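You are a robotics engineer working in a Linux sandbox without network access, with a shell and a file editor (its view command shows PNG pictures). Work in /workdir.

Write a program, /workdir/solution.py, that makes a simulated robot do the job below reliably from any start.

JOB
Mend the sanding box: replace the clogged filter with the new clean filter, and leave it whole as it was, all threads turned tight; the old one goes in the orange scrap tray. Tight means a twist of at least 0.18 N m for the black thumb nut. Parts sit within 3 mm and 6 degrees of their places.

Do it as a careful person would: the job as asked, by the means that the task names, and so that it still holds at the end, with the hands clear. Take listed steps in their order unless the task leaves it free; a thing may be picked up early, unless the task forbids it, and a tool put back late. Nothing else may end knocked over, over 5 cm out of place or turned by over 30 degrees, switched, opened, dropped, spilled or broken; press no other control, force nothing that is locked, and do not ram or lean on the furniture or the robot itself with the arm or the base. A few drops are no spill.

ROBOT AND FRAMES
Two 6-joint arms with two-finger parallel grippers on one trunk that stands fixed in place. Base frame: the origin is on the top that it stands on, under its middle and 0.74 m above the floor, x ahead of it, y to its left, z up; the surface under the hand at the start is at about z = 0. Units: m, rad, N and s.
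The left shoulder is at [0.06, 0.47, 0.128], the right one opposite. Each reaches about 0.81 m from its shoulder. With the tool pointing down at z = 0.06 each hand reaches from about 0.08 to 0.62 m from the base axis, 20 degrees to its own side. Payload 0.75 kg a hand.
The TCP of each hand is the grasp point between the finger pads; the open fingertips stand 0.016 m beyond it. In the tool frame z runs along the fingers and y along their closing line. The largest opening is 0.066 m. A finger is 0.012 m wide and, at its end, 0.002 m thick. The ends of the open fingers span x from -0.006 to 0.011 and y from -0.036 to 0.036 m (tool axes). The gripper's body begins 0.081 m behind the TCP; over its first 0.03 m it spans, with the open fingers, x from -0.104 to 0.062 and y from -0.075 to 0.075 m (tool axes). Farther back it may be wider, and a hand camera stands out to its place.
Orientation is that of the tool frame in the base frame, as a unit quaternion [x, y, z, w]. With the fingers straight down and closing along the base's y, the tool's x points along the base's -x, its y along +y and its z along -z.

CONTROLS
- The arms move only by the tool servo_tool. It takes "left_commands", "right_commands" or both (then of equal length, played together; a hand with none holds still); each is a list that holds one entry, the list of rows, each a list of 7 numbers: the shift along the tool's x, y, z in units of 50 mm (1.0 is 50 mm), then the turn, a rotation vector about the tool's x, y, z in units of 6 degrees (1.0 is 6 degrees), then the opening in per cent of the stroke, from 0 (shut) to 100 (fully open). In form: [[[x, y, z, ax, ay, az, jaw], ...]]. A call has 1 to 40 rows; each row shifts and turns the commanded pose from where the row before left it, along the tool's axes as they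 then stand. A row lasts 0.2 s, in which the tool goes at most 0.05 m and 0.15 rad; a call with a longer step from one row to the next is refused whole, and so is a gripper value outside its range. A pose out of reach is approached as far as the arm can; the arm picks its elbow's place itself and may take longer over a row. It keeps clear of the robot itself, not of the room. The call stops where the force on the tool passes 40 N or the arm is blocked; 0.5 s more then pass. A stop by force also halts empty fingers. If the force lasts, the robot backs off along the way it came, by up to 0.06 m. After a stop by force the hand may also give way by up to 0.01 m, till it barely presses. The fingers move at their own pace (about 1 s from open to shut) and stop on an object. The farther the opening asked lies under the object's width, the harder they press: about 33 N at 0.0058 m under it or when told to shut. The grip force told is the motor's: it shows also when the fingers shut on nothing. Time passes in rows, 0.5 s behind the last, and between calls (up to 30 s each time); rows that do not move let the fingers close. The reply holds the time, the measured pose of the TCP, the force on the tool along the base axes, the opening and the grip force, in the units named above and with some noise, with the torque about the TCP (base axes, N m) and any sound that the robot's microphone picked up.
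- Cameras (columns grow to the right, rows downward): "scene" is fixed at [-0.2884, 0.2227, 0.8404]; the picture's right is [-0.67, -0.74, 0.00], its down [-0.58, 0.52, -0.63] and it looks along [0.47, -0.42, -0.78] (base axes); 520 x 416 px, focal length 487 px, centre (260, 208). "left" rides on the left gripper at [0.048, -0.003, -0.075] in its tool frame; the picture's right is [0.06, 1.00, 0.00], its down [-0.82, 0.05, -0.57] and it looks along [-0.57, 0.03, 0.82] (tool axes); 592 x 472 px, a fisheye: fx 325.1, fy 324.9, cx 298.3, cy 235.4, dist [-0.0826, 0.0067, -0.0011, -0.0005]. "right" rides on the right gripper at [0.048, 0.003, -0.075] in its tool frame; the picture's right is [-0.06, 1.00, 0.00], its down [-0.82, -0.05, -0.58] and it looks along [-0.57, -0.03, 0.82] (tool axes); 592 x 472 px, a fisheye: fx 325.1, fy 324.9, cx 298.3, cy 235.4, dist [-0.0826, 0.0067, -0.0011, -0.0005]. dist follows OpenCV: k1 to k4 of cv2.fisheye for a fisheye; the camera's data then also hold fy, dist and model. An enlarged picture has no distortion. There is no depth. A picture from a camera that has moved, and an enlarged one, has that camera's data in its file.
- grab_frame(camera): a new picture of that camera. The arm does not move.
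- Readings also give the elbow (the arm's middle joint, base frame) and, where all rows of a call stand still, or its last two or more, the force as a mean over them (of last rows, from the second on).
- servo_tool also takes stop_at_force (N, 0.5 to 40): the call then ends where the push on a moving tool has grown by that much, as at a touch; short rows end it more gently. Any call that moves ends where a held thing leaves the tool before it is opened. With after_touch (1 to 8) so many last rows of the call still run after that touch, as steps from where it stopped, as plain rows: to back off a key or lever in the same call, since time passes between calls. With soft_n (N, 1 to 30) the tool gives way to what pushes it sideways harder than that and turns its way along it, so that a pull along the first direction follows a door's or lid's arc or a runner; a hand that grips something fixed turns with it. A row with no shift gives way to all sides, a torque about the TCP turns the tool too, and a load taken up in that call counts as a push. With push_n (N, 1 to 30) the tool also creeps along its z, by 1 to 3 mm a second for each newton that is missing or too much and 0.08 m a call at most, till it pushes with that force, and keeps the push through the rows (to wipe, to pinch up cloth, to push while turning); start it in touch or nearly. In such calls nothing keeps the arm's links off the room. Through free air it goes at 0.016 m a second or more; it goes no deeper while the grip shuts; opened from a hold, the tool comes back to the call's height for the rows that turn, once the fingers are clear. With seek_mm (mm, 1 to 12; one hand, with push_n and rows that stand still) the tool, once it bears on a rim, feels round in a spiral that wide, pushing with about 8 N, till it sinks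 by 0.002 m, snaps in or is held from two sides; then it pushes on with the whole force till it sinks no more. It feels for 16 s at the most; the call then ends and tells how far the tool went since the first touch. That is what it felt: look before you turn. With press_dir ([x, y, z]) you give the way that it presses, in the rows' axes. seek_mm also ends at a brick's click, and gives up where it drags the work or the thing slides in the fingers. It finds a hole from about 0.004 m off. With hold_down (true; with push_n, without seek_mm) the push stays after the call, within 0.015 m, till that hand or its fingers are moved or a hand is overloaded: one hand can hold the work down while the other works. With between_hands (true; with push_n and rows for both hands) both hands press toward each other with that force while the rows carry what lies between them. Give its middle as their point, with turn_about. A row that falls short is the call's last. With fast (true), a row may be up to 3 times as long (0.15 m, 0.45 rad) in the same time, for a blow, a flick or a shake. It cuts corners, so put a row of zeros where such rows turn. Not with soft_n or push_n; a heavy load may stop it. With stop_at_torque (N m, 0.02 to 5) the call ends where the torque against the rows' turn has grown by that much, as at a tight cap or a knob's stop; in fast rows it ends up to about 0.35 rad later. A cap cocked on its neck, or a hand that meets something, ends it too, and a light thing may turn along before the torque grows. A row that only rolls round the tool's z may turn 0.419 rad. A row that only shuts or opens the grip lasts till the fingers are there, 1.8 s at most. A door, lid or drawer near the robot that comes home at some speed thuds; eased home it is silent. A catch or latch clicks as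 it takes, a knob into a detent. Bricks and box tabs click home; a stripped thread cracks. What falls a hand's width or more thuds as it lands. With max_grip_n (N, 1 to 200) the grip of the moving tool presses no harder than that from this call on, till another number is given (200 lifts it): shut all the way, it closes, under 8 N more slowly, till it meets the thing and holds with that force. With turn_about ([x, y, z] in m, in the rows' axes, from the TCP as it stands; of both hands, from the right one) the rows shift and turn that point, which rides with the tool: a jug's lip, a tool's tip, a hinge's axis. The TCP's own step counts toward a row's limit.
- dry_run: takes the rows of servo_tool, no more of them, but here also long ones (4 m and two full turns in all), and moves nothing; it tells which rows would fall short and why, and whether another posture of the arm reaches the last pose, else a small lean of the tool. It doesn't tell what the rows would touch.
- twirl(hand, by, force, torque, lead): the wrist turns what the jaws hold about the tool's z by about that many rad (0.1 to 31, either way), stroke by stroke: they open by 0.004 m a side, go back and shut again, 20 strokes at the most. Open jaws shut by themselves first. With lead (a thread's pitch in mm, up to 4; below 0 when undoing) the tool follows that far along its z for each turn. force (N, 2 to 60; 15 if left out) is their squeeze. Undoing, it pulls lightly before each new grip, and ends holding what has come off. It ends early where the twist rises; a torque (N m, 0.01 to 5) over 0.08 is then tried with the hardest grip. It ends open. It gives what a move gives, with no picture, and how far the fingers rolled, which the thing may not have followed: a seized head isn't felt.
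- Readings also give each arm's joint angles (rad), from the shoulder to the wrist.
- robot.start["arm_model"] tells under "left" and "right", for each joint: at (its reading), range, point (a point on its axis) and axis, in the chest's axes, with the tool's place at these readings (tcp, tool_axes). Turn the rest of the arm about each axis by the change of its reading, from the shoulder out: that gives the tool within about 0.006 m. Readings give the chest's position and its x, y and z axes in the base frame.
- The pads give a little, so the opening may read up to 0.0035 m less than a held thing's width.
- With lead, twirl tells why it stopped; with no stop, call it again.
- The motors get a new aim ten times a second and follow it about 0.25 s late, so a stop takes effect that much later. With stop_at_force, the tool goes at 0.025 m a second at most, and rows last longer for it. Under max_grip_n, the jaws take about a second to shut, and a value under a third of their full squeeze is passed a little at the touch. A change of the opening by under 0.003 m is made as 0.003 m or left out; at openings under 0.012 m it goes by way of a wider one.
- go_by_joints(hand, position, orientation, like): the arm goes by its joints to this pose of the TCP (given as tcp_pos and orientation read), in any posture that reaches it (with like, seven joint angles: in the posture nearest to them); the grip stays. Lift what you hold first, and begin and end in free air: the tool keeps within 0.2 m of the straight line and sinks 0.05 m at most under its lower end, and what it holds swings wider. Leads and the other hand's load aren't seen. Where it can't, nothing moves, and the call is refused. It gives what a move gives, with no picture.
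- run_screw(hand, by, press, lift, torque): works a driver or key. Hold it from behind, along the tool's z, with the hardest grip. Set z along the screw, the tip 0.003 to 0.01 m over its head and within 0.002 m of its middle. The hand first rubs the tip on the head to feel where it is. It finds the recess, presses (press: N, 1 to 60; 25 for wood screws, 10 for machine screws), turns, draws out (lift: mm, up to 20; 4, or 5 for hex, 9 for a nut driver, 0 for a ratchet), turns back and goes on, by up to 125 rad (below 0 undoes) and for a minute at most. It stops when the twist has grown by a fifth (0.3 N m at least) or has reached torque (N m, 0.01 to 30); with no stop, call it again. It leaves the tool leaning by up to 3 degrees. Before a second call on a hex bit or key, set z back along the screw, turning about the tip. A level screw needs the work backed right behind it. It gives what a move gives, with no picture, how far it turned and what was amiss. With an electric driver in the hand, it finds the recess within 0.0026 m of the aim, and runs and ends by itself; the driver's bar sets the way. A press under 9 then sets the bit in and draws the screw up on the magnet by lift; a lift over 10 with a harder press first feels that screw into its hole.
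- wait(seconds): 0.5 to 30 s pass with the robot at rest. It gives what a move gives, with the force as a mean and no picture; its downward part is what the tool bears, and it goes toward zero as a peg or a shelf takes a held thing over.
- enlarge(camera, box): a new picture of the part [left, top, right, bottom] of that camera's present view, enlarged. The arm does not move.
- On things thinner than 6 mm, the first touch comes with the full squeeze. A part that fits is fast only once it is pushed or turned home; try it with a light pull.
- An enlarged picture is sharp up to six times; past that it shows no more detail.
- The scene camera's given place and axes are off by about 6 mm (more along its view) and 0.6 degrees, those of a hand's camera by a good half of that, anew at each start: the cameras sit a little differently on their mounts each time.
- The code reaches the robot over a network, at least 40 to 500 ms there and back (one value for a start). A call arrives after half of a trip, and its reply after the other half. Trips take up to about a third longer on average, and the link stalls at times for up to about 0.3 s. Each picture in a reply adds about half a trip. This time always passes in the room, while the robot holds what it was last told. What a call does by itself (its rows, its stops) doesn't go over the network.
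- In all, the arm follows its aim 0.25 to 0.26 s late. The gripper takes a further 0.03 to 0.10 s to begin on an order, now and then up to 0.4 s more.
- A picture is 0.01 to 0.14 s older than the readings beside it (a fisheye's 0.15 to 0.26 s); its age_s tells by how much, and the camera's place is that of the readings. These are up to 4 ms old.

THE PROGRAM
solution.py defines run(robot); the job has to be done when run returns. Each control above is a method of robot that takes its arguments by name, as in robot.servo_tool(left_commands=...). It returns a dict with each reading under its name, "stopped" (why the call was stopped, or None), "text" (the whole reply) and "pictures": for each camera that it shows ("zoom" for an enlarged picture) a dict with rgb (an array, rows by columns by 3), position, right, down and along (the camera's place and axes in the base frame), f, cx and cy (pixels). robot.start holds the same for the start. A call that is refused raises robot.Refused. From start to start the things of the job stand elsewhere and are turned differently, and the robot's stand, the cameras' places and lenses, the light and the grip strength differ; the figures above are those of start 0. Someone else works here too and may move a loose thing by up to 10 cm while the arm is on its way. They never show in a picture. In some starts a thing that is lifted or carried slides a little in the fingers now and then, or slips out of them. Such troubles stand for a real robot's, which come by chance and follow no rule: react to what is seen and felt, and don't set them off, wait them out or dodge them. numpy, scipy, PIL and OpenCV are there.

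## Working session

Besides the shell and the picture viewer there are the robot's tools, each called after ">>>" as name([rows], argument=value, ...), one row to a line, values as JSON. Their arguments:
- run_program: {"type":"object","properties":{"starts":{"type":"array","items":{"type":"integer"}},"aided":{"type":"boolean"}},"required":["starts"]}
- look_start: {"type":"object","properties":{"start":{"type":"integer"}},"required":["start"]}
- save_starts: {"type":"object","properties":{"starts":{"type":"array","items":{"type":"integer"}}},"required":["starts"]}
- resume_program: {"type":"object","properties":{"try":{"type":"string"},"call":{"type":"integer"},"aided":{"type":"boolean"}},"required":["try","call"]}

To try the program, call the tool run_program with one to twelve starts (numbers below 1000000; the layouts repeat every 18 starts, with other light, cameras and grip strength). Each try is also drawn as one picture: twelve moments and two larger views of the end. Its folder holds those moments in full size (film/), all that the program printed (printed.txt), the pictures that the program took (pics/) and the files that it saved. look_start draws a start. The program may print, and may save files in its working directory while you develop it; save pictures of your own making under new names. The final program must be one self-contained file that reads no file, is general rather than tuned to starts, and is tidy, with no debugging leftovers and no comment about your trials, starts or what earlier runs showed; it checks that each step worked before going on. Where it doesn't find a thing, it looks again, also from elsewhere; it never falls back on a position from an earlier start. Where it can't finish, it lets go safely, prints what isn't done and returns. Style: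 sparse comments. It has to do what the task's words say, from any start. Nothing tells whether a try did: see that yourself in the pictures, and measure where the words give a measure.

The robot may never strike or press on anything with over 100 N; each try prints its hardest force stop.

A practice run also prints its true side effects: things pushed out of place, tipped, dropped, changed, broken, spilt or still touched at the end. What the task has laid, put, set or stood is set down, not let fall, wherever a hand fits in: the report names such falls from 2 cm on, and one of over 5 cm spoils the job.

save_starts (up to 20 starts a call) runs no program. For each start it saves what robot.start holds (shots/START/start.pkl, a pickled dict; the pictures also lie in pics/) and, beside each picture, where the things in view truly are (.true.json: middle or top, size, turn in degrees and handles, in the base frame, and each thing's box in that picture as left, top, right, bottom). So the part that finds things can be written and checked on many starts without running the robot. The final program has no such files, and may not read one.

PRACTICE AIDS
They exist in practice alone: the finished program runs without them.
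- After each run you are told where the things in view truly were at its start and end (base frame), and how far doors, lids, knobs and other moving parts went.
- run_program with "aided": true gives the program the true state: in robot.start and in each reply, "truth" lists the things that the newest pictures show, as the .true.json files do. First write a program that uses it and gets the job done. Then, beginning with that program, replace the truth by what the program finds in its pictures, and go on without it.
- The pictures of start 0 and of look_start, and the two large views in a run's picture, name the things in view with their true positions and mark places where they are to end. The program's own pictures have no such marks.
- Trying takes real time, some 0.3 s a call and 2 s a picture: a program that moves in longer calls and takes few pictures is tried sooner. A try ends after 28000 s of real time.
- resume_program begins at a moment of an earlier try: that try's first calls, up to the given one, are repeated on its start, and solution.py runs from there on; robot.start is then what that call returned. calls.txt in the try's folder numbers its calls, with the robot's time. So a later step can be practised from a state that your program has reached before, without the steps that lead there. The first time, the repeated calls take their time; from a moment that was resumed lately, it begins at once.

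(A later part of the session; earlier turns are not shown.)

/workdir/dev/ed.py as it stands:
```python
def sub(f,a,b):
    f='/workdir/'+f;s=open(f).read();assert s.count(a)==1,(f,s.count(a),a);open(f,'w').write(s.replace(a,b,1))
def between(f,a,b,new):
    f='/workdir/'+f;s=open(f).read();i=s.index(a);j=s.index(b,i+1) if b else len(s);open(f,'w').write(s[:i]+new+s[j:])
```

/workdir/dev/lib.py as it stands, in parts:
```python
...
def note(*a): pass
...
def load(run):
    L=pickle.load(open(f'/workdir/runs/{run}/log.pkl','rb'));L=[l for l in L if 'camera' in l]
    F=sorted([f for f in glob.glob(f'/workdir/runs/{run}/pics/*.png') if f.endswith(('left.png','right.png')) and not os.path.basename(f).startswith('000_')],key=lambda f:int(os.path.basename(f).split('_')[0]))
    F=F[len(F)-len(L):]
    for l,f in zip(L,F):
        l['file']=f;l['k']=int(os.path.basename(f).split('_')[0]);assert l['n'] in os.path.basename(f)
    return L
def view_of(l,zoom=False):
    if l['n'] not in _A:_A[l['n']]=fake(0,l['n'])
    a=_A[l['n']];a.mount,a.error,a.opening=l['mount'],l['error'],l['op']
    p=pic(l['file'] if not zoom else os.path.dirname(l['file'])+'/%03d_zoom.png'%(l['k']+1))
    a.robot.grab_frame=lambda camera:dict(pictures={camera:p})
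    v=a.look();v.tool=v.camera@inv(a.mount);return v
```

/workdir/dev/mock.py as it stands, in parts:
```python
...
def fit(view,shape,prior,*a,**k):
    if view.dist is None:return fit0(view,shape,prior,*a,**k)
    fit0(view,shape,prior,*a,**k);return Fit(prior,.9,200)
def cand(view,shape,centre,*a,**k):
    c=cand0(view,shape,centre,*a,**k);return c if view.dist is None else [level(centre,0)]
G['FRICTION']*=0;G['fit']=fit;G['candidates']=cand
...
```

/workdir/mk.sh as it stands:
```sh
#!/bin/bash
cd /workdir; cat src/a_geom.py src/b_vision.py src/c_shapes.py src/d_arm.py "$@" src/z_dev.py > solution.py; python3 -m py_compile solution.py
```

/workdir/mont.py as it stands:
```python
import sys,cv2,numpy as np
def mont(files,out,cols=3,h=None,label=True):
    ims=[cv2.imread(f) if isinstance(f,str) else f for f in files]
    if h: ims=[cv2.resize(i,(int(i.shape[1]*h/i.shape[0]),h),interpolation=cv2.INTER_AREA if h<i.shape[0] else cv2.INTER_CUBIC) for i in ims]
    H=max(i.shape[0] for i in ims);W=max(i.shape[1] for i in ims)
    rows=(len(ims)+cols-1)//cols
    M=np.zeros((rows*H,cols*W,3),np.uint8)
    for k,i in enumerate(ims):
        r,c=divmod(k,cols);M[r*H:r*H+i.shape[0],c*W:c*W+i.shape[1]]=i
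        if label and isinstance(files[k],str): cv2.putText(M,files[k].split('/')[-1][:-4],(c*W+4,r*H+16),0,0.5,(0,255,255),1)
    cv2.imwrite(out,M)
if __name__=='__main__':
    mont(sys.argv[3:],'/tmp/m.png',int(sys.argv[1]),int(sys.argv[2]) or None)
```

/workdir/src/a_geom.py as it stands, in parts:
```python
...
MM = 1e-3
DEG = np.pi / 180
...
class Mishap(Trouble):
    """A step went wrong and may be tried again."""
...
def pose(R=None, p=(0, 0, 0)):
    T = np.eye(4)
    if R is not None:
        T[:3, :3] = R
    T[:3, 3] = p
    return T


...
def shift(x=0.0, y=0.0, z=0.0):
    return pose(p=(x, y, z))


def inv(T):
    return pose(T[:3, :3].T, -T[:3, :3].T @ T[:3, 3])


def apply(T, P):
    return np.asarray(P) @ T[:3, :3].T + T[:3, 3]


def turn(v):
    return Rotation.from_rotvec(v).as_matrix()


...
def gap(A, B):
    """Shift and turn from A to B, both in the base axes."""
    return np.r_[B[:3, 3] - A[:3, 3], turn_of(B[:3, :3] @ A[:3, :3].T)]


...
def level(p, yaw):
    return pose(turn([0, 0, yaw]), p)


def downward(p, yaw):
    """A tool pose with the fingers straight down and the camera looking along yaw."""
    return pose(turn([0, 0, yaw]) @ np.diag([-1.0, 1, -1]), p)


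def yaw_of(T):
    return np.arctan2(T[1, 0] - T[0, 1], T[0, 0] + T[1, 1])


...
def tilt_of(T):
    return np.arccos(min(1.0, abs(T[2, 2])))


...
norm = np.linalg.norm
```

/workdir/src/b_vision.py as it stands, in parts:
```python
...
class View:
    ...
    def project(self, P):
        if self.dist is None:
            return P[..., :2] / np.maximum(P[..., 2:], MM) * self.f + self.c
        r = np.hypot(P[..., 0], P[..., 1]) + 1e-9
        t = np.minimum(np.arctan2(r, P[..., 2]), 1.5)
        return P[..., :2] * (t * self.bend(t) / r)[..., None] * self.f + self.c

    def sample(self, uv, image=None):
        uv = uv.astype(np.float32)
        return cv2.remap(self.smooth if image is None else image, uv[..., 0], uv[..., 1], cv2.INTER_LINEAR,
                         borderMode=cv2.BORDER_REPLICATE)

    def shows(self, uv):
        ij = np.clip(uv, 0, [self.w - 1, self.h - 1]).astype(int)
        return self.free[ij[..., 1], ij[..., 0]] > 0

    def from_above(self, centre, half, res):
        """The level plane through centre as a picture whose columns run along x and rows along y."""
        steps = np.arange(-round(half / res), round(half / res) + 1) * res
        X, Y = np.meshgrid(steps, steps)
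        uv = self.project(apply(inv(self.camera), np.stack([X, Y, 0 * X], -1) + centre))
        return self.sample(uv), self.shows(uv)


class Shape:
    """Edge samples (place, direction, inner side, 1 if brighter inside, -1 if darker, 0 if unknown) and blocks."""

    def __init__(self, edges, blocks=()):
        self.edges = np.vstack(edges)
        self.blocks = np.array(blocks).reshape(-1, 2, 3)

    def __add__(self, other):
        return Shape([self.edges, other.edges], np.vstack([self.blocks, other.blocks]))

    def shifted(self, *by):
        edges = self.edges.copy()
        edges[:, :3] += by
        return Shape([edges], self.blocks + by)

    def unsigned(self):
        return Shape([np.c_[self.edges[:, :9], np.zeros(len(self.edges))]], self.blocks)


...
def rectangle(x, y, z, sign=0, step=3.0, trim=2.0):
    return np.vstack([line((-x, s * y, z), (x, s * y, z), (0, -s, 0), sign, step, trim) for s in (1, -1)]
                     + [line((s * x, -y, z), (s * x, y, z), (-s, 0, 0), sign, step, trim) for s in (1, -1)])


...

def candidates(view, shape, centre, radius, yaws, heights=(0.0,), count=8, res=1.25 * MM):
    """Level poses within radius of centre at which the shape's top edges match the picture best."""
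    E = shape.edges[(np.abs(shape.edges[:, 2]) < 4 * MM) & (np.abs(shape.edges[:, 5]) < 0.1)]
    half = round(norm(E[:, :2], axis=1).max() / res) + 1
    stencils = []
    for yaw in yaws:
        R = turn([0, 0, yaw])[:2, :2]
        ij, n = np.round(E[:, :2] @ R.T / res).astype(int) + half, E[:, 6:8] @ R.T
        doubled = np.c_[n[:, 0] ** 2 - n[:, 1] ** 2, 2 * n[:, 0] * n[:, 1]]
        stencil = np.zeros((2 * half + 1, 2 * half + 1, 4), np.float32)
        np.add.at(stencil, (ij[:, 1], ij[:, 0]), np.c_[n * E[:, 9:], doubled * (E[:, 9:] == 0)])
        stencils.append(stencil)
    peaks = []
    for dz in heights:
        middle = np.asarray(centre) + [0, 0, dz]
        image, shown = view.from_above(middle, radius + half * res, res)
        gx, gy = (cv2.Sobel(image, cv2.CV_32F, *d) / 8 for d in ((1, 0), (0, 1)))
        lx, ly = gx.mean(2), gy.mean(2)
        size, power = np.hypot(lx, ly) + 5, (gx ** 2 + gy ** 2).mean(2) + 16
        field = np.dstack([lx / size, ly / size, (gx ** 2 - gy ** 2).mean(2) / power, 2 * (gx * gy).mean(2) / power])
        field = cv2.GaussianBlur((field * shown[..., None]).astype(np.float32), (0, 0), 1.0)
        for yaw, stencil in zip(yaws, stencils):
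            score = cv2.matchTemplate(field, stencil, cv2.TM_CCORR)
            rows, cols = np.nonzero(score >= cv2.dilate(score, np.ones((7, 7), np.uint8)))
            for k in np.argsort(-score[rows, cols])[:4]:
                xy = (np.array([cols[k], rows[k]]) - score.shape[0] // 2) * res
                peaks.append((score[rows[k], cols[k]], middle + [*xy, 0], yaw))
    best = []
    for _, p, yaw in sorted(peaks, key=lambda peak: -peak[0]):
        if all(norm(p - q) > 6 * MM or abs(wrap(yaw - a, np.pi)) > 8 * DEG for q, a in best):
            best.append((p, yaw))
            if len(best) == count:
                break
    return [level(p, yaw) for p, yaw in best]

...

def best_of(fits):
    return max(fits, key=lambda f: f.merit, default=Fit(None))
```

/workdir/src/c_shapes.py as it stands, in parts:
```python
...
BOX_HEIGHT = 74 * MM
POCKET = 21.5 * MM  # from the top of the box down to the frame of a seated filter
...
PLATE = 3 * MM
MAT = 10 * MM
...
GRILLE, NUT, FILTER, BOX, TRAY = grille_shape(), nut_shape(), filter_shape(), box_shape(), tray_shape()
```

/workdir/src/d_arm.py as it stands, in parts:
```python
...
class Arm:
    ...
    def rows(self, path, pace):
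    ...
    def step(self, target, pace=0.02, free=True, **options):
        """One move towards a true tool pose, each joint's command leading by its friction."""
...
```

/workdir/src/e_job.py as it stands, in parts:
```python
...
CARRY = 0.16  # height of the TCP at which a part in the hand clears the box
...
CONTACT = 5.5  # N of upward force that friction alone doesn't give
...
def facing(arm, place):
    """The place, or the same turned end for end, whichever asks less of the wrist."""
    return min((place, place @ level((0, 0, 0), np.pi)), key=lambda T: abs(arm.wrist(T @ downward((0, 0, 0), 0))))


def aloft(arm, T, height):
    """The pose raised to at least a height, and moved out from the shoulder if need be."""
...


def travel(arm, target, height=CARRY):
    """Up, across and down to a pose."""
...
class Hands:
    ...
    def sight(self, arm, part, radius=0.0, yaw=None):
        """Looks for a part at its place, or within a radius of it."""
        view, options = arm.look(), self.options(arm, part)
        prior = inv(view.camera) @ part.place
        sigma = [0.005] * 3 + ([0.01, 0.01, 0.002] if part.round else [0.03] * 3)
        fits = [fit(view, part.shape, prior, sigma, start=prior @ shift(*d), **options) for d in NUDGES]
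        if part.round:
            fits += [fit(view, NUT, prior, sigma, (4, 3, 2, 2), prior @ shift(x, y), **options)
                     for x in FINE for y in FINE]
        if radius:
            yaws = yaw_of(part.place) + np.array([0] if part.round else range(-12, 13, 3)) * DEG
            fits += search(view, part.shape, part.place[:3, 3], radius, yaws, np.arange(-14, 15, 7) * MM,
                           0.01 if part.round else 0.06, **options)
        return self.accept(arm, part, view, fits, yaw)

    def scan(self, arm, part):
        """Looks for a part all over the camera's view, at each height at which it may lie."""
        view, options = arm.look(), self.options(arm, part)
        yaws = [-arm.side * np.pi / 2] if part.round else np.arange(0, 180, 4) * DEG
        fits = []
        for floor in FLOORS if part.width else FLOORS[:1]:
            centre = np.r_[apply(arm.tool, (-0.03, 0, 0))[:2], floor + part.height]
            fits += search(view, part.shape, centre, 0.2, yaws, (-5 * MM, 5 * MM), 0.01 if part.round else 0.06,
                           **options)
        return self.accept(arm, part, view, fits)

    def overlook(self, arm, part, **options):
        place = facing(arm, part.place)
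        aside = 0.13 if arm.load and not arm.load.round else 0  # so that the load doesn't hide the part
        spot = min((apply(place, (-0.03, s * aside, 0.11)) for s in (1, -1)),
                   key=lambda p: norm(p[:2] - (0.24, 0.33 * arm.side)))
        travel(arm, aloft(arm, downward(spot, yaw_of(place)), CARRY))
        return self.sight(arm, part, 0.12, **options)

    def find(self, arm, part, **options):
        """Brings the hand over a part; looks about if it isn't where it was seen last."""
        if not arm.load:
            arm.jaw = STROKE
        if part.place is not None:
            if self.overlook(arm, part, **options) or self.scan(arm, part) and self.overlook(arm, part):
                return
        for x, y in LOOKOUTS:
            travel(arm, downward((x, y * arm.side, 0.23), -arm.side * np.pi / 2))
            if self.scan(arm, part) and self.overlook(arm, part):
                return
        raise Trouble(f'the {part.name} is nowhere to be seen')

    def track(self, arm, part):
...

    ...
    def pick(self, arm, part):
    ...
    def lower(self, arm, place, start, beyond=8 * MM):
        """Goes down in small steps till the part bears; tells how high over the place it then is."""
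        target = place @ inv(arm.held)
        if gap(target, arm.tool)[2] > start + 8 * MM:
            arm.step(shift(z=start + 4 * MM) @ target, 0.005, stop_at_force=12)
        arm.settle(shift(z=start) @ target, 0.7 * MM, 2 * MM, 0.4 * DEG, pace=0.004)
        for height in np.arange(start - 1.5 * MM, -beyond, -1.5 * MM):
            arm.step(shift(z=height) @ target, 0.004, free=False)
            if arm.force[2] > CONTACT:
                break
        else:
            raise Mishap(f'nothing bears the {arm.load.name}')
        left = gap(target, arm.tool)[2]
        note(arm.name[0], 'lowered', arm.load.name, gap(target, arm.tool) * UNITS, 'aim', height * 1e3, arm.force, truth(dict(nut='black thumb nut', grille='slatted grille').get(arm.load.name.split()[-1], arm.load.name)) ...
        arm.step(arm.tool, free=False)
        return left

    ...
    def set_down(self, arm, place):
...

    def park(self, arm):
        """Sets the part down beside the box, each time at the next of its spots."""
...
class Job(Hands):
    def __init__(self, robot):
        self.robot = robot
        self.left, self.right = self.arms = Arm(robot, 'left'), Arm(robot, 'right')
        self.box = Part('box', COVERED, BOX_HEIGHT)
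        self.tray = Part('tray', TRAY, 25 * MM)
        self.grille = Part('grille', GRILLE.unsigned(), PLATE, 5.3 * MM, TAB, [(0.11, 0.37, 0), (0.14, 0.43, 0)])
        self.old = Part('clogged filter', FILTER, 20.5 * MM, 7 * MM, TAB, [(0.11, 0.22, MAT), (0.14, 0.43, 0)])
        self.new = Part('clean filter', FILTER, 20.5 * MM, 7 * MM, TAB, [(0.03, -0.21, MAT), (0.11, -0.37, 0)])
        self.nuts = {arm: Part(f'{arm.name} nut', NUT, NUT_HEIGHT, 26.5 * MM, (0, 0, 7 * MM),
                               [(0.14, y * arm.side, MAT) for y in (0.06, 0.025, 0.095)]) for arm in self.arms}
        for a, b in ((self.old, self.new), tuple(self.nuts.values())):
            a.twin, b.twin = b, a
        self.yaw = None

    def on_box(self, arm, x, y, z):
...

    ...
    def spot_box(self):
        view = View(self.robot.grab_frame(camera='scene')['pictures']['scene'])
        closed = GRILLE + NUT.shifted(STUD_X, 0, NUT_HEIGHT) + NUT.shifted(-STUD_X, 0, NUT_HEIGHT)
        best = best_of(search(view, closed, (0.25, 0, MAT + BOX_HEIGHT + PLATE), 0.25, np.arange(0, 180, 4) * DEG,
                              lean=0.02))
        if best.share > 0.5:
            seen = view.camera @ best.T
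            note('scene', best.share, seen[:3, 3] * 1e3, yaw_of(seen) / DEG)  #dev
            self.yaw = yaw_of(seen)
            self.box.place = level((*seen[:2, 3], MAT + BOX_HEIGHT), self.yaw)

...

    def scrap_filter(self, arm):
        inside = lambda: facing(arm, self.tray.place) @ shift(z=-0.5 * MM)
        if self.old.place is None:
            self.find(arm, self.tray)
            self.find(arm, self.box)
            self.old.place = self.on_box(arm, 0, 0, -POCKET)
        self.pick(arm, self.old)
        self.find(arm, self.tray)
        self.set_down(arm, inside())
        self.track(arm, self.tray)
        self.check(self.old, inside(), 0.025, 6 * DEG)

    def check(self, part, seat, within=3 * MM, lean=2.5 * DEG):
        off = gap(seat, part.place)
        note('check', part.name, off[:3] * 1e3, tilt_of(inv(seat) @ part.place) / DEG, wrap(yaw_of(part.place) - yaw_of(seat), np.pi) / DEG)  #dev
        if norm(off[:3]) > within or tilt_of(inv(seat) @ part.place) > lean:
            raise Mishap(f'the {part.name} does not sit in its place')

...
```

View /workdir/start0/pics/000_scene.png

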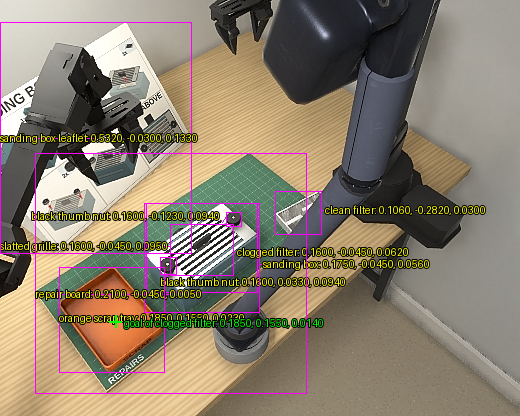

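```bash
cd /workdir/runs && awk '$1>=408 && $1<=436' 014_start31/trace.txt | cut -c1-210
```

```text
408 602.5 r step [155.7   8.4 123.5] miss [ 0.14 -0.13  4.84  0.35  0.05 -0.  ] lead [ 1. 25. 10. -4. -8. -0.] F [-0.1  1.6  1.5] op 6.7
409 604.0 r step [155.6   8.6 123. ] miss [ 0.04  0.07  5.84  0.35 -0.11 -0.  ] lead [  1.  25.  13.  -2. -11.   1.] F [-0.3  0.   0.6] op 6.7
410 605.6 r step [155.3   7.9 120.7] miss [-0.26 -0.63  5.04  0.27 -0.03 -0.08] lead [ 1. 26.  9.  2. -9. -4.] F [ 0.7 -0.3  0.2] op 6.7
411 607.1 r step [155.    7.9 120.7] miss [-0.56 -0.63  6.54  0.27 -0.03 -0.08] lead [  0.  27.  12.   2. -13.  -5.] F [ 0.3 -1.1  0.5] op 6.7
412 608.9 r step [155.2   8.4 119.8] miss [-0.36 -0.13  7.14  0.35  0.05 -0.08] lead [ -1.  27.  15.  -0. -15.  -3.] F [0.5 3.1 1.8] op 6.7
413 610.6 r step [156.    8.7 117.3] miss [ 0.44  0.17  6.14  0.27 -0.03 -0.08] lead [ -0.  24.  16.  -3. -14.  -3.] F [-0.8 -1.5  0.6] op 6.7
414 612.4 r step [155.8   8.5 114.1] miss [ 0.24 -0.03  4.44  0.43 -0.19 -0.08] lead [ 1. 26.  7.  0. -4. -4.] F [0.  0.3 0.8] op 6.7
415 613.9 r step [155.4   8.8 114.8] miss [-0.16  0.27  6.64  0.43 -0.03 -0.08] lead [  1.  26.  14.   2. -12.  -4.] F [-0.1  1.4  0.3] op 6.7
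416 615.6 r step [155.2   8.6 111.9] miss [-0.36  0.07  5.24  0.43 -0.03 -0.08] lead [ 1. 26.  9. -3. -7. -4.] F [-0.2 -1.9  0.4] op 6.7
417 617.1 r step [155.1   8.7 110.5] miss [-0.46  0.17  5.34  0.43 -0.03 -0.08] lead [-0. 26. 10. -3. -7. -4.] F [-1.3 -1.2 -0.6] op 6.7
418 618.6 r step [155.4   8.7 110. ] miss [-0.16  0.17  6.34  0.51  0.05 -0.08] lead [-1. 27. 11. -5. -9. -3.] F [0.1 2.2 2.1] op 6.7
419 620.1 r step [155.4   8.6 107.9] miss [-0.16  0.07  5.74  0.43 -0.19 -0.08] lead [ 0. 27. 10. -0. -8. -5.] F [-0.3 -1.7  0.3] op 6.7
420 621.6 r step [155.2   8.9 107.6] miss [-0.36  0.37  6.94  0.43 -0.03 -0.08] lead [ -2.  27.  14.   2. -12.  -4.] F [0.8 1.2 1.3] op 6.7
421 623.3 r step [155.7   8.7 105.3] miss [ 0.14  0.17  6.14  0.59 -0.03 -0.08] lead [-0. 28.  8. -4. -6. -3.] F [-0.4  2.6  1.5] op 6.7
422 624.8 r step [155.1   9.  103.8] miss [-0.46  0.47  6.14  0.43 -0.19  0.08] lead [-0. 26. 12. -0. -9. -3.] F [-0.1 -3.1  0. ] op 6.7
423 626.3 r step [155.6   9.1 104.5] miss [ 0.04  0.57  8.34  0.43 -0.03 -0.08] lead [ -1.  27.  18.   2. -17.  -4.] F [-0.2 -0.6  0.1] op 6.7
424 628.2 r step [155.9   9.3 103.2] miss [ 0.34  0.77  8.54  0.51 -0.11 -0.08] lead [ -1.  28.  18.  -2. -16.  -4.] F [ 0.4  0.2 -0.1] op 6.7
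425 630.1 r step [155.8   8.7 100.4] miss [ 0.24  0.17  7.24  0.59 -0.03 -0.08] lead [ 0. 29. 10. -3. -9. -2.] F [0.3 1.9 0.7] op 6.7
426 631.8 r step [155.7   9.  100.1] miss [ 0.14  0.47  8.44  0.67  0.05 -0.08] lead [  3.  30.  13.  -6. -11.  -1.] F [0.4 2.1 1.1] op 6.7
427 633.7 r step [155.6   8.7  96.8] miss [ 0.04  0.17  6.64  0.27 -0.03 -0.08] lead [  2.  25.  15.  -3. -15.  -3.] F [-0.9 -0.9  0.3] op 6.7
428 635.5 r step [155.7   9.6  95. ] miss [ 0.14  1.07  6.34  0.59 -0.03 -0.08] lead [ 1. 26. 13. -3. -8. -3.] F [-0.1  0.2  0.9] op 6.7
429 637.0 r step [155.    9.3  92.7] miss [-0.56  0.77  5.54  0.67 -0.11 -0.08] lead [-0. 28.  7. -3. -2. -5.] F [-0.3  1.6  1.9] op 6.7
430 638.5 r step [155.1   8.5  92.1] miss [-0.46 -0.03  6.44  0.43 -0.03 -0.08] lead [-2. 28.  9. -3. -9. -4.] F [0.4 2.6 1.9] op 6.7
431 640.0 r step [155.6   8.5  90.7] miss [ 0.04 -0.03  6.54  0.51  0.05 -0.08] lead [ 0. 29.  9. -5. -8. -2.] F [0.2 2.6 0.8] op 6.7
432 641.7 r step [155.9   8.7  89.9] miss [0.34 0.17 7.24 0.51 0.05 0.08] lead [  3.  29.  12.  -5. -11.   2.] F [-0.4 -3.5 -0.7] op 6.7
433 643.4 r step [155.5   9.4  90.1] miss [-0.06  0.87  8.94  0.67  0.05 -0.08] lead [  2.  30.  15.  -6. -13.   2.] F [-0.9  0.1  2.4] op 6.7
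434 645.3 r step [155.6   9.3  86.9] miss [ 0.04  0.77  7.24  0.35 -0.11 -0.08] lead [  1.  26.  17.  -2. -15.  -1.] F [ 0.3 -1.3  0.4] op 6.7
435 647.0 r step [155.1   9.   85.8] miss [-0.46  0.47  7.64  0.43 -0.03 -0.08] lead [ -2.  28.  14.   2. -14.  -4.] F [0.5 1.7 0.3] op 6.7
436 648.7 r step [155.3   9.5  84.8] miss [-0.26  0.97  8.14  0.59 -0.03 -0.24] lead [ -2.  29.  15.  -4. -12.  -7.] F [-0.1  0.5  3.8] op 6.7
```

```bash
cd /workdir && cat > dev/t8.py <<'E'
exec(open('/workdir/dev/lib.py').read())
for r in sorted(glob.glob('runs/01[34]_*')):
    r=os.path.basename(r)
    for l in load(r):
        if l.get('part')=='tray' and 'found' in l:
            v=view_of(l);T=inv(l['camera'])@l['found']
            uv=v.project(apply(T,rectangle(83.5,58.5,0,0,4,12)[:,:3]));ok=v.shows(uv)
            c=v.sample(uv[None])[0][ok]
            fr=((c[:,0]>1.25*c[:,1])&(c[:,1]>1.1*c[:,2])).mean()
            sat=((c[:,0]-c[:,2])/(c[:,0]+1))
            tr=[t for t in l['truth'] if 'tray' in t['name']]
            print(r,l['call'],(l['load'] or '-')[:3],'sh %.2f'%l['share'],(l['found'][:3,3]*1e3).round(0),tr and tr[0]['centre'][:2],'tilt %.1f'%(tilt_of(l['found'])/DEG),np.median(c,0).round(),'%.2f %.2f'%(fr,np.median(sat)))
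E
python3 dev/t8.py | grep -v ' clo ' | cut -c1-150
```

```text
Traceback (most recent call last):
  File "/workdir/dev/t8.py", line 12, in <module>
    print(r,l['call'],(l['load'] or '-')[:3],'sh %.2f'%l['share'],(l['found'][:3,3]*1e3).round(0),tr and tr[0]['centre'][:2],'tilt %.1f'%(tilt_of(l['found'])/DEG),np.median(c,0).round(),'%.2f %.2f'%(fr,np.median(sat)))
                                                                                                         ~~~~~^^^^^^^^^^
KeyError: 'centre'
```

```bash
cd /workdir/runs && awk '$1>=396 && $1<=408' 014_start31/trace.txt | cut -c1-210; cd /workdir; python3 - <<'E'
exec(open('/workdir/dev/lib.py').read())
L=load('014_start31')
for l in L:
    if l.get('part')=='tray': print([t for t in l['truth'] if 'tray' in t['name']]);break
E
sed -i "s/tr and tr\[0\]\['centre'\]\[:2\],//" dev/t8.py; python3 dev/t8.py | grep -v ' clo ' | cut -c1-150
```

```text
397 588.3 r step [155.   10.2 131. ] miss [-0.56  1.67 -2.16  0.11 -0.04 -0.41] lead [ -3. -17.   7.   2.  -2.  -6.] F [ 1.1  6.3 -0.3] op 6.7
398 589.2 r step [155.4  10.  131. ] miss [-0.16  1.47  1.84  0.1  -0.03  0.08] lead [ -5. -20.  10.   2.  -7.  -2.] F [1.2 5.3 0. ] op 6.7
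399 590.2 r step [155.5   6.5 128. ] miss [-0.06 -2.03 -1.16 -0.39  0.12  0.07] lead [ -2. -17.   7.   1.  -2.   1.] F [ 1.2  6.5 -1. ] op 6.7
400 591.7 r step [156.3   7.9 127.6] miss [ 0.74 -0.63 -1.56  0.1  -0.2   0.08] lead [  2.  20. -10.  -2.  -2.   2.] F [-0.1 -4.8 -1.4] op 6.7
401 592.6 r step [155.3   8.  128.2] miss [-0.26 -0.53 -0.96  0.02  0.05  0.07] lead [ 1. 21. -7.  2.  2.  4.] F [-0.7 -3.7 -3.2] op 6.7
402 593.5 r step [155.4   8.6 130.6] miss [-0.16  0.07  2.94  0.1  -0.03  0.08] lead [ 1. 20. -1. -2. -4.  3.] F [-1.  -4.6 -1.8] op 6.7
403 594.9 r step [155.6   9.3 130.7] miss [ 0.04  0.77  4.54  0.26 -0.03  0.08] lead [  0.  20.  17.  -2. -11.   2.] F [0.1 2.2 0.9] op 6.7
404 596.4 r step [155.4   8.4 129.6] miss [-0.16 -0.13  4.94  0.1  -0.03  0.08] lead [  0.  22.  16.  -1. -14.   3.] F [-0.8 -0.4  1.4] op 6.7
405 597.9 r step [155.4   8.7 128.4] miss [-0.16  0.17  5.24  0.26 -0.03  0.08] lead [ -0.  23.  15.  -2. -12.   2.] F [1.  1.8 1.3] op 6.7
406 599.4 r step [155.3   8.  125.9] miss [-0.26 -0.53  4.24  0.1  -0.04 -0.09] lead [ -1.  23.  11.  -1. -11.  -0.] F [1.2 1.4 2.2] op 6.7
407 600.9 r step [155.5   8.3 124.9] miss [-0.06 -0.23  4.74  0.27 -0.03 -0.  ] lead [-1. 24. 11. -2. -9. -2.] F [0.7 1.3 1.5] op 6.7
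408 602.5 r step [155.7   8.4 123.5] miss [ 0.14 -0.13  4.84  0.35  0.05 -0.  ] lead [ 1. 25. 10. -4. -8. -0.] F [-0.1  1.6  1.5] op 6.7
[{'name': 'scrap tray', 'top': [0.185, 0.205, 0.014], 'size': [0.114, 0.164], 'yaw': -90.0}, {'name': 'orange scrap tray', 'centre': [0.185, 0.205, 0.023], 'size': [0.12, 0.17, 0.025], 'yaw': -90.0, 'tilt': 0, 'foot_top_z': [0.01, 0.035]}]
013_start0 277 - sh 0.72 [188. 167.  27.] tilt 1.1 [164. 103.  58.] 1.00 0.63
013_start0 279 - sh 0.78 [188. 154.  30.] tilt 1.1 [194. 109.  58.] 1.00 0.71
013_start0 318 - sh 0.58 [188. 153.  31.] tilt 0.9 [183. 109.  65.] 1.00 0.71
013_start1 257 - sh 0.72 [183. 212.  34.] tilt 0.9 [175. 106.  61.] 1.00 0.61
013_start1 259 - sh 0.87 [190. 213.  32.] tilt 0.1 [190. 112.  63.] 1.00 0.68
013_start1 302 - sh 0.71 [189. 213.  33.] tilt 0.3 [176. 110.  61.] 1.00 0.69
013_start2 260 - sh 0.71 [180. 148.  38.] tilt 1.5 [135.  89.  53.] 1.00 0.59
013_start2 262 - sh 0.82 [179. 151.  35.] tilt 0.5 [151.  88.  51.] 1.00 0.67
013_start2 326 - sh 0.39 [186. 156.  47.] tilt 2.1 [127. 103.  82.] 0.41 0.32
013_start2 327 - sh 0.62 [181. 151.  35.] tilt 1.4 [143.  84.  52.] 1.00 0.67
013_start3 253 - sh 0.75 [186. 154.  32.] tilt 1.2 [214. 141.  83.] 1.00 0.60
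013_start3 255 - sh 0.85 [182. 146.  33.] tilt 0.4 [206. 123.  69.] 1.00 0.67
013_start3 297 - sh 0.64 [183. 147.  34.] tilt 0.5 [226. 134.  81.] 1.00 0.67
013_start5 266 - sh 0.70 [179. 145.  34.] tilt 2.6 [199. 124.  67.] 0.99 0.68
013_start5 268 - sh 0.83 [180. 159.  33.] tilt 0.6 [214. 127.  70.] 1.00 0.68
013_start5 320 - sh 0.62 [182. 158.  33.] tilt 1.7 [200. 117.  69.] 1.00 0.69
013_start7 269 - sh 0.70 [189. 163.  31.] tilt 0.6 [169. 103.  61.] 1.00 0.62
013_start7 272 - sh 0.86 [189. 159.  32.] tilt 0.1 [188. 107.  58.] 1.00 0.70
013_start7 316 - sh 0.64 [189. 161.  31.] tilt 0.8 [182. 106.  62.] 1.00 0.70
014_start19 290 - sh 0.85 [185. 212.  34.] tilt 0.3 [223. 133.  76.] 1.00 0.64
014_start19 292 - sh 0.90 [190. 214.  33.] tilt 0.3 [243. 143.  79.] 1.00 0.68
014_start19 337 - sh 0.65 [186. 213.  33.] tilt 0.9 [226. 125.  69.] 1.00 0.69
014_start22 274 - sh 0.82 [185. 155.  33.] tilt 1.1 [187. 110.  60.] 1.00 0.66
014_start22 276 - sh 0.85 [184. 152.  34.] tilt 0.5 [190. 106.  57.] 1.00 0.70
014_start22 318 - sh 0.56 [184. 149.  35.] tilt 0.9 [101.  67.  53.] 0.63 0.58
014_start24 290 - sh 0.84 [179. 156.  35.] tilt 0.2 [187. 106.  55.] 1.00 0.68
014_start24 293 - sh 0.83 [184. 155.  34.] tilt 0.0 [208. 116.  61.] 1.00 0.72
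014_start24 346 - sh 0.62 [184. 156.  33.] tilt 0.2 [178. 102.  58.] 1.00 0.73
014_start26 326 - sh 0.84 [179. 150.  38.] tilt 1.7 [230. 147.  77.] 1.00 0.65
014_start26 329 - sh 0.90 [180. 159.  33.] tilt 0.8 [244. 149.  81.] 1.00 0.67
014_start26 382 - sh 0.72 [182. 158.  33.] tilt 0.9 [233. 143.  83.] 1.00 0.67
014_start27 272 - sh 0.83 [184. 160.  33.] tilt 0.9 [171. 101.  54.] 1.00 0.67
014_start27 275 - sh 0.80 [187. 162.  30.] tilt 0.1 [177.  98.  54.] 1.00 0.70
014_start27 319 - sh 0.60 [188. 162.  30.] tilt 0.1 [159.  92.  52.] 1.00 0.71
014_start28 268 - sh 0.74 [185. 156.  28.] tilt 2.2 [168.  98.  49.] 1.00 0.67
014_start28 270 - sh 0.85 [187. 161.  32.] tilt 0.4 [190. 105.  54.] 1.00 0.72
014_start28 316 - sh 0.64 [187. 161.  32.] tilt 0.4 [175. 100.  57.] 1.00 0.72
014_start29 269 - sh 0.83 [185. 161.  35.] tilt 0.7 [180. 114.  64.] 1.00 0.63
014_start29 271 - sh 0.86 [188. 155.  34.] tilt 0.1 [212. 124.  69.] 1.00 0.68
014_start30 278 - sh 0.83 [183. 149.  34.] tilt 1.0 [183. 112.  62.] 1.00 0.64
014_start30 280 - sh 0.83 [178. 147.  33.] tilt 0.2 [192. 111.  60.] 1.00 0.69
014_start30 367 - sh 0.61 [181. 147.  35.] tilt 0.2 [163.  96.  57.] 1.00 0.70
014_start31 306 - sh 0.85 [182. 206.  35.] tilt 0.3 [180. 109.  62.] 1.00 0.64
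014_start31 308 - sh 0.84 [183. 209.  33.] tilt 0.2 [199. 120.  64.] 1.00 0.68
014_start31 362 - sh 0.63 [185. 207.  33.] tilt 0.9 [173. 110.  59.] 1.00 0.70
014_start32 411 - sh 0.69 [183. 164.  40.] tilt 1.9 [158. 100.  57.] 0.90 0.61
014_start32 413 - sh 0.88 [187. 160.  32.] tilt 0.3 [194. 114.  63.] 1.00 0.69
014_start32 458 - sh 0.71 [188. 159.  32.] tilt 0.8 [179. 102.  60.] 1.00 0.69
014_start33 286 - sh 0.69 [185. 161.  40.] tilt 1.8 [176. 109.  57.] 0.90 0.64
014_start33 288 - sh 0.87 [186. 157.  34.] tilt 0.1 [186. 105.  56.] 1.00 0.70
014_start35 286 - sh 0.81 [184. 159.  32.] tilt 0.8 [204. 126.  72.] 1.00 0.63
014_start35 289 - sh 0.90 [186. 155.  33.] tilt 0.2 [221. 130.  72.] 1.00 0.68
014_start35 340 - sh 0.67 [186. 156.  31.] tilt 0.4 [193. 117.  70.] 1.00 0.69
```

```bash
cd /workdir && cp -r src src_014 && python3 - <<'E'
exec(open('dev/ed.py').read())
J='src/e_job.py';V='src/b_vision.py'
# --- planes instead of level centres
between(V,'    def from_above','class Shape','''    def rectified(self, plane, half, res):
        """A plane as a picture whose columns run along its x and rows along its y."""
        steps = np.arange(-round(half / res), round(half / res) + 1) * res
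        X, Y = np.meshgrid(steps, steps)
        uv = self.project(apply(inv(self.camera) @ plane, np.stack([X, Y, 0 * X], -1)))
        return self.sample(uv), self.shows(uv)


''')
sub(V,'''def candidates(view, shape, centre, radius, yaws, heights=(0.0,), count=8, res=1.25 * MM):
    """Level poses within radius of centre at which the shape's top edges match the picture best."""''','''def candidates(view, shape, planes, radius, yaws, count=8, res=1.25 * MM):
    """Poses in the planes, within radius of their origins, at which the shape's top edges match the picture best."""''')
sub(V,'''    for dz in heights:
        middle = np.asarray(centre) + [0, 0, dz]
        image, shown = view.from_above(middle, radius + half * res, res)
''','''    for plane in planes:
        image, shown = view.rectified(plane, radius + half * res, res)
''')
between(V,'                peaks.append(','def best_of','''                peaks.append((score[rows[k], cols[k]], plane, xy, yaw))
    best = []
    for _, plane, xy, yaw in sorted(peaks, key=lambda peak: -peak[0]):
        T = plane @ level((*xy, 0), yaw)
        if all(norm(T[:3, 3] - U[:3, 3]) > 6 * MM or abs(T[:3, 0] @ U[:3, 0]) < np.cos(8 * DEG) for U in best):
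            best.append(T)
            if len(best) == count:
                break
    return best


def search(view, shape, plane, radius, yaws, heights=(0.0,), lean=0.06, **options):
    sigma = [0.01, 0.01, 0.01 if len(heights) > 1 else 0.002, lean, lean, 0.1 if len(yaws) > 1 else 0.002]
    fits = [fit(view, shape, inv(view.camera) @ T, sigma, (8, 6, 6, 4, 4, 3, 2, 2), **options)
            for T in candidates(view, shape, [plane @ shift(z=z) for z in heights], radius, yaws)]
    return [f for f in fits if f.count > 0.4 * len(shape.edges)
            and abs((inv(plane) @ view.camera @ f.T)[2, 3]) < 18 * MM]


''')
sub(J,'''            yaws = yaw_of(part.place) + np.array([0] if part.round else range(-12, 13, 3)) * DEG
            fits += search(view, part.shape, part.place[:3, 3], radius, yaws, np.arange(-14, 15, 7) * MM,''','''            yaws = np.array([0] if part.round else range(-12, 13, 3)) * DEG
            fits += search(view, part.shape, part.place, radius, yaws, np.arange(-14, 15, 7) * MM,''')
sub(J,'''            centre = np.r_[apply(arm.tool, (-0.03, 0, 0))[:2], floor + part.height]
            fits += search(view, part.shape, centre, 0.2,''','''            plane = shift(*apply(arm.tool, (-0.03, 0, 0))[:2], floor + part.height)
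            fits += search(view, part.shape, plane, 0.2,''')
sub(J,'''search(view, closed, (0.25, 0, MAT + BOX_HEIGHT + PLATE), 0.25, np.arange(0, 180, 4) * DEG,
                              lean=0.02))''','''search(view, closed, shift(0.25, 0, MAT + BOX_HEIGHT + PLATE), 0.25,
                              np.arange(0, 180, 4) * DEG, lean=0.02))''')
# --- lowering ends on the true height
between(J,'        for height in np.arange(start - 1.5 * MM, -beyond','        note(arm.name[0], \'lowered\'','''        for height in np.arange(start - 1.5 * MM, -beyond - 15 * MM, -1.5 * MM):
            arm.step(shift(z=height) @ target, 0.004, free=False)
            left = gap(target, arm.tool)[2]
            if arm.force[2] > CONTACT or left < -beyond:
                break
        if arm.force[2] <= CONTACT:
            raise Mishap(f'nothing bears the {arm.load.name}')
''')
# --- tray
between(J,'    def overlook','    def find','''    def overlook(self, arm, part, **options):
        place = facing(arm, part.place)
        travel(arm, aloft(arm, downward(apply(place, (-0.03, 0, 0.11)), yaw_of(place)), CARRY))
        return self.sight(arm, part, 0.12, **options)

''')
between(J,'    def scrap_filter','    def check','''    def scrap_filter(self, arm):
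        inside = lambda: facing(arm, self.tray.place) @ shift(z=-0.5 * MM)
        if arm.load:
            self.park(arm)
        self.find(arm, self.tray)
        if self.old.place is None:
            self.find(arm, self.box)
            self.old.place = self.on_box(arm, 0, 0, -POCKET)
        self.pick(arm, self.old)
        self.set_down(arm, inside())
        self.track(arm, self.tray)
        self.check(self.old, inside(), 0.025, 6 * DEG)

''')
sub(J,"[(0.11, 0.37, 0), (0.14, 0.43, 0)])","[(0.11, 0.37, 0), (0.14, 0.48, 0)])")
sub(J,"[(0.11, 0.22, MAT), (0.14, 0.43, 0)])","[(0.14, 0.5, 0), (0.28, 0.45, 0)])")
E
sed -i 's/^def cand(view,shape,centre,\*a,\*\*k):/def cand(view,shape,planes,*a,**k):/; s/c=cand0(view,shape,centre,\*a,\*\*k);return c if view.dist is None else \[level(centre,0)\]/c=cand0(view,shape,planes,*a,**k);return c if view.dist is None else [planes[len(planes)\/\/2]]/' dev/mock.py
grep -n "slipped" runs/01[0-4]_*/notes.txt | cut -c1-120
python3 - <<'E'
exec(open('/workdir/dev/lib.py').read())
L=load('014_start27')
for l in L:
    if l['call']>340: print(l['call'],l['k'],l.get('part'),round(l.get('share',0),2),((l['camera']@inv(l['mount']))[:3,3]*1e3).round(),[ (t['centre'],t['yaw'],t['tilt']) for t in l['truth'] if t['name']=='clean filter'])
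E
```

```text
runs/011_start7/notes.txt:105:389 541 MISHAP the right nut slipped out of the fingers
runs/013_start3/notes.txt:126:434 583 MISHAP the grille slipped out of the fingers
runs/013_start5/notes.txt:113:421 678 MISHAP the grille slipped out of the fingers
runs/014_start26/notes.txt:72:250 350 MISHAP the grille slipped out of the fingers
runs/014_start26/notes.txt:81:274 383 MISHAP the grille slipped out of the fingers
runs/014_start27/notes.txt:98:348 535 MISHAP the clean filter slipped out of the fingers
341 385 clean filter 0.91 [ 106. -306.   52.] [([0.114, -0.312, 0.03], -40.0, 0)]
354 399 clean filter 0.26 [ 155. -134.  161.] [([0.169, -0.168, 0.071], -90.0, 62)]
355 400 clean filter 0.3 [ 155. -134.  161.] [([0.169, -0.168, 0.071], -90.0, 62)]
357 402 clean filter 0.41 [ 199. -288.  231.] [([0.169, -0.168, 0.071], -90.0, 62)]
360 406 clean filter 0.36 [ 160. -219.  232.] [([0.169, -0.168, 0.071], -90.0, 62)]
364 410 clean filter 0.4 [ 290. -400.  231.] [([0.169, -0.168, 0.071], -90.0, 62)]
366 412 clean filter 0.54 [ 271. -180.  227.] [([0.169, -0.168, 0.071], -90.0, 62)]
369 416 clean filter 0.36 [ 462. -130.  157.] [([0.169, -0.168, 0.071], -90.0, 62)]
372 419 clean filter 0.42 [ 159. -100.  230.] [([0.169, -0.168, 0.071], -90.0, 62)]
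374 421 clean filter 0.47 [270. -19. 231.] [([0.169, -0.168, 0.071], -90.0, 62)]
376 423 clean filter 0.36 [161.  41. 229.] [([0.169, -0.168, 0.071], -90.0, 62)]
380 428 clean filter 0.39 [ 320. -500.  231.] [([0.169, -0.168, 0.071], -90.0, 62)]
```

```bash
cd /workdir && python3 mont.py 3 400 runs/014_start27/pics/{399,402,406,410,412,419}_right.png
```

```text
(no output)
```

View /tmp/m.png

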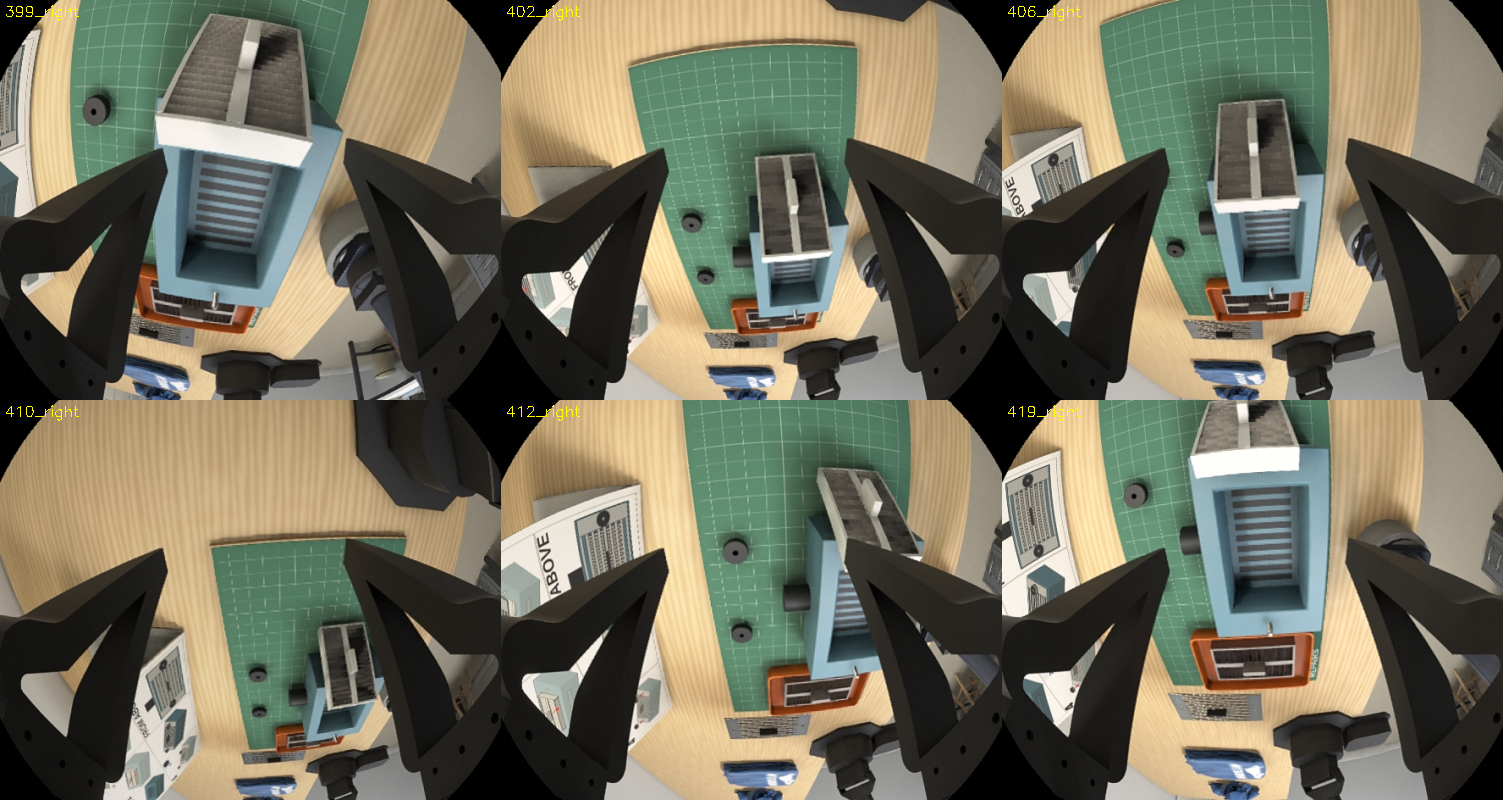

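```bash
cd /workdir && cat > dev/t9.py <<'E'
exec(open('/workdir/dev/lib.py').read())
import time
def sloping(view, centre, reach, da=8, dt=15, dd=0.02):
    planes = []
    for tilt in np.arange(dt, 76, dt) * DEG:
        depth = reach * np.sin(tilt) + 0.04 * np.cos(tilt)
        for a in np.arange(0, 360, da) * DEG:
            plane = level(centre, a) @ pose(turn([0, tilt, 0]))
            eye = (inv(plane) @ view.camera)[:3, 3]
            planes += [plane @ shift(z=d) for d in np.arange(-depth, depth, dd) if eye[2] - d > 0.4 * norm(eye)]
    return planes
L=load('014_start27')
for l in L:
    if l['k'] in (399,402,406,410,412):
        v=view_of(l)
        for da,dt,dd,res,cnt in ((8,15,.02,2.5,30),(6,12,.015,2,30)):
            t=time.time()
            P=sloping(v,np.r_[0.155,-0.134,0.06],0.08,da,dt,dd)
            C=candidates(v,FILTER,P,0.08,(0,np.pi/2),cnt,res*MM);t1=time.time()-t
            F=[fit(v,FILTER,inv(v.camera)@T,[.015,.015,.015,.2,.2,.1],(10,8,6,6,4,4,3,2,2)) for T in C]
            good=[i for i,f in enumerate(F) if f.share>.6]
            b=best_of(F);W=v.camera@b.T
            print(l['k'],len(P),'%.0fs'%t1,good,'%.2f'%b.share,b.count,(W[:3,3]*1e3).round(),'%.0f'%(tilt_of(W)/DEG),W[:3,0])
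E
python3 dev/t9.py
```

```text
399 1364 9s [0] 0.75 287 [ 165. -164.   73.] 62 [ 0.01 -0.47 -0.88]
399 2993 29s [0, 1] 0.75 287 [ 165. -164.   73.] 62 [ 0.01 -0.47 -0.88]
402 1181 8s [0, 1, 2, 3, 4, 6, 7, 22, 28] 0.76 315 [ 167. -163.   73.] 60 [ 0.03 -0.49 -0.87]
402 2587 24s [0, 1, 2, 3, 4, 5, 6, 7, 8, 10, 11, 12, 16, 17, 18, 22, 25, 26, 28, 29] 0.77 315 [ 167. -164.   72.] 63 [ 0.02 -0.46 -0.89]
406 1301 10s [0, 1, 2, 3, 4, 7, 8, 14, 15, 23] 0.79 314 [ 164. -163.   72.] 63 [ 0.01 -0.46 -0.89]
406 2866 27s [0, 1, 2, 6, 11, 12, 16, 17, 18, 20, 24, 26] 0.79 314 [ 164. -163.   72.] 63 [ 0.01 -0.46 -0.89]
410 998 7s [0, 1, 2, 3, 5, 6, 7, 9, 14, 15, 17, 20, 23, 25, 29] 0.72 309 [ 173. -167.   68.] 62 [ 0.05 -0.47 -0.88]
410 2154 20s [0, 1, 2, 3, 4, 5, 6, 7, 10, 11, 18, 19, 20] 0.72 309 [ 173. -166.   68.] 62 [ 0.05 -0.47 -0.88]
412 1269 9s [5] 0.68 254 [ 169. -164.   72.] 62 [ 0.03 -0.47 -0.88]
412 2793 27s [0, 13, 18] 0.69 252 [ 169. -164.   73.] 62 [ 0.03 -0.47 -0.88]
```

```bash
cd /workdir && python3 - <<'E'
exec(open('/workdir/dev/lib.py').read())
from collections import defaultdict
N=dict(box='sanding box',tray='orange scrap tray',grille='slatted grille')
D=defaultdict(list)
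for r in sorted(glob.glob('runs/01[34]_*')):
    for l in load(os.path.basename(r)):
        if 'found' not in l: continue
        p=l['part'];n='black thumb nut' if 'nut' in p else N.get(p,p)
        c=[np.array(t['centre']) for t in l['truth'] if t['name']==n and 'centre' in t]
        if not c: continue
        d=min(norm(x[:2]-l['found'][:2,3]-((0.015,0) if p=='box' else 0)) for x in c)
        near=l['prior'] is not None and norm(gap(l['prior'],l['found'])[:3])<0.008
        key=(n+(' cov' if p=='box' and l['covered'] else '')+(' load' if l['load'] else ''),'near' if near else 'far','true' if d<0.022 else 'FALSE')
        D[key].append(l['share'])
for k in sorted(D): print(k,len(D[k]),np.percentile(D[k],[0,2,10,50,100]))
E
```

```text
('black thumb nut', 'far', 'true') 1 [0.66 0.66 0.66 0.66 0.66]
('black thumb nut', 'near', 'FALSE') 3 [0.23 0.23 0.23 0.23 0.67]
('black thumb nut', 'near', 'true') 151 [0.55 0.56 0.61 0.68 0.77]
('clean filter', 'far', 'FALSE') 17 [0.26 0.27 0.33 0.47 0.84]
('clean filter', 'far', 'true') 24 [0.4  0.4  0.67 0.87 0.95]
('clean filter', 'near', 'true') 82 [0.77 0.78 0.82 0.9  0.95]
('clogged filter', 'far', 'true') 1 [0.65 0.65 0.65 0.65 0.65]
('clogged filter', 'near', 'true') 92 [0.5  0.52 0.57 0.66 0.95]
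('orange scrap tray', 'far', 'true') 25 [0.39 0.5  0.69 0.81 0.9 ]
('orange scrap tray', 'near', 'true') 28 [0.56 0.57 0.61 0.72 0.9 ]
('orange scrap tray load', 'far', 'FALSE') 5 [0.3  0.3  0.31 0.43 0.72]
('orange scrap tray load', 'far', 'true') 7 [0.84 0.84 0.85 0.88 0.93]
('orange scrap tray load', 'near', 'true') 22 [0.78 0.81 0.87 0.9  0.93]
('sanding box', 'far', 'true') 19 [0.62 0.66 0.74 0.79 0.83]
('sanding box', 'near', 'true') 144 [0.57 0.58 0.64 0.75 0.84]
('sanding box cov', 'far', 'true') 40 [0.6  0.61 0.63 0.7  0.84]
('sanding box cov', 'near', 'FALSE') 6 [0.64 0.64 0.64 0.65 0.66]
('sanding box cov', 'near', 'true') 799 [0.14 0.48 0.55 0.65 0.83]
('sanding box cov load', 'far', 'true') 9 [0.75 0.75 0.76 0.78 0.81]
('sanding box cov load', 'near', 'true') 92 [0.52 0.55 0.59 0.69 0.83]
('slatted grille', 'far', 'FALSE') 6 [0.19 0.19 0.21 0.34 0.51]
('slatted grille', 'far', 'true') 7 [0.33 0.37 0.53 0.74 0.76]
('slatted grille', 'near', 'FALSE') 3 [0.11 0.11 0.12 0.15 0.66]
('slatted grille', 'near', 'true') 202 [0.6  0.62 0.65 0.71 0.83]
```

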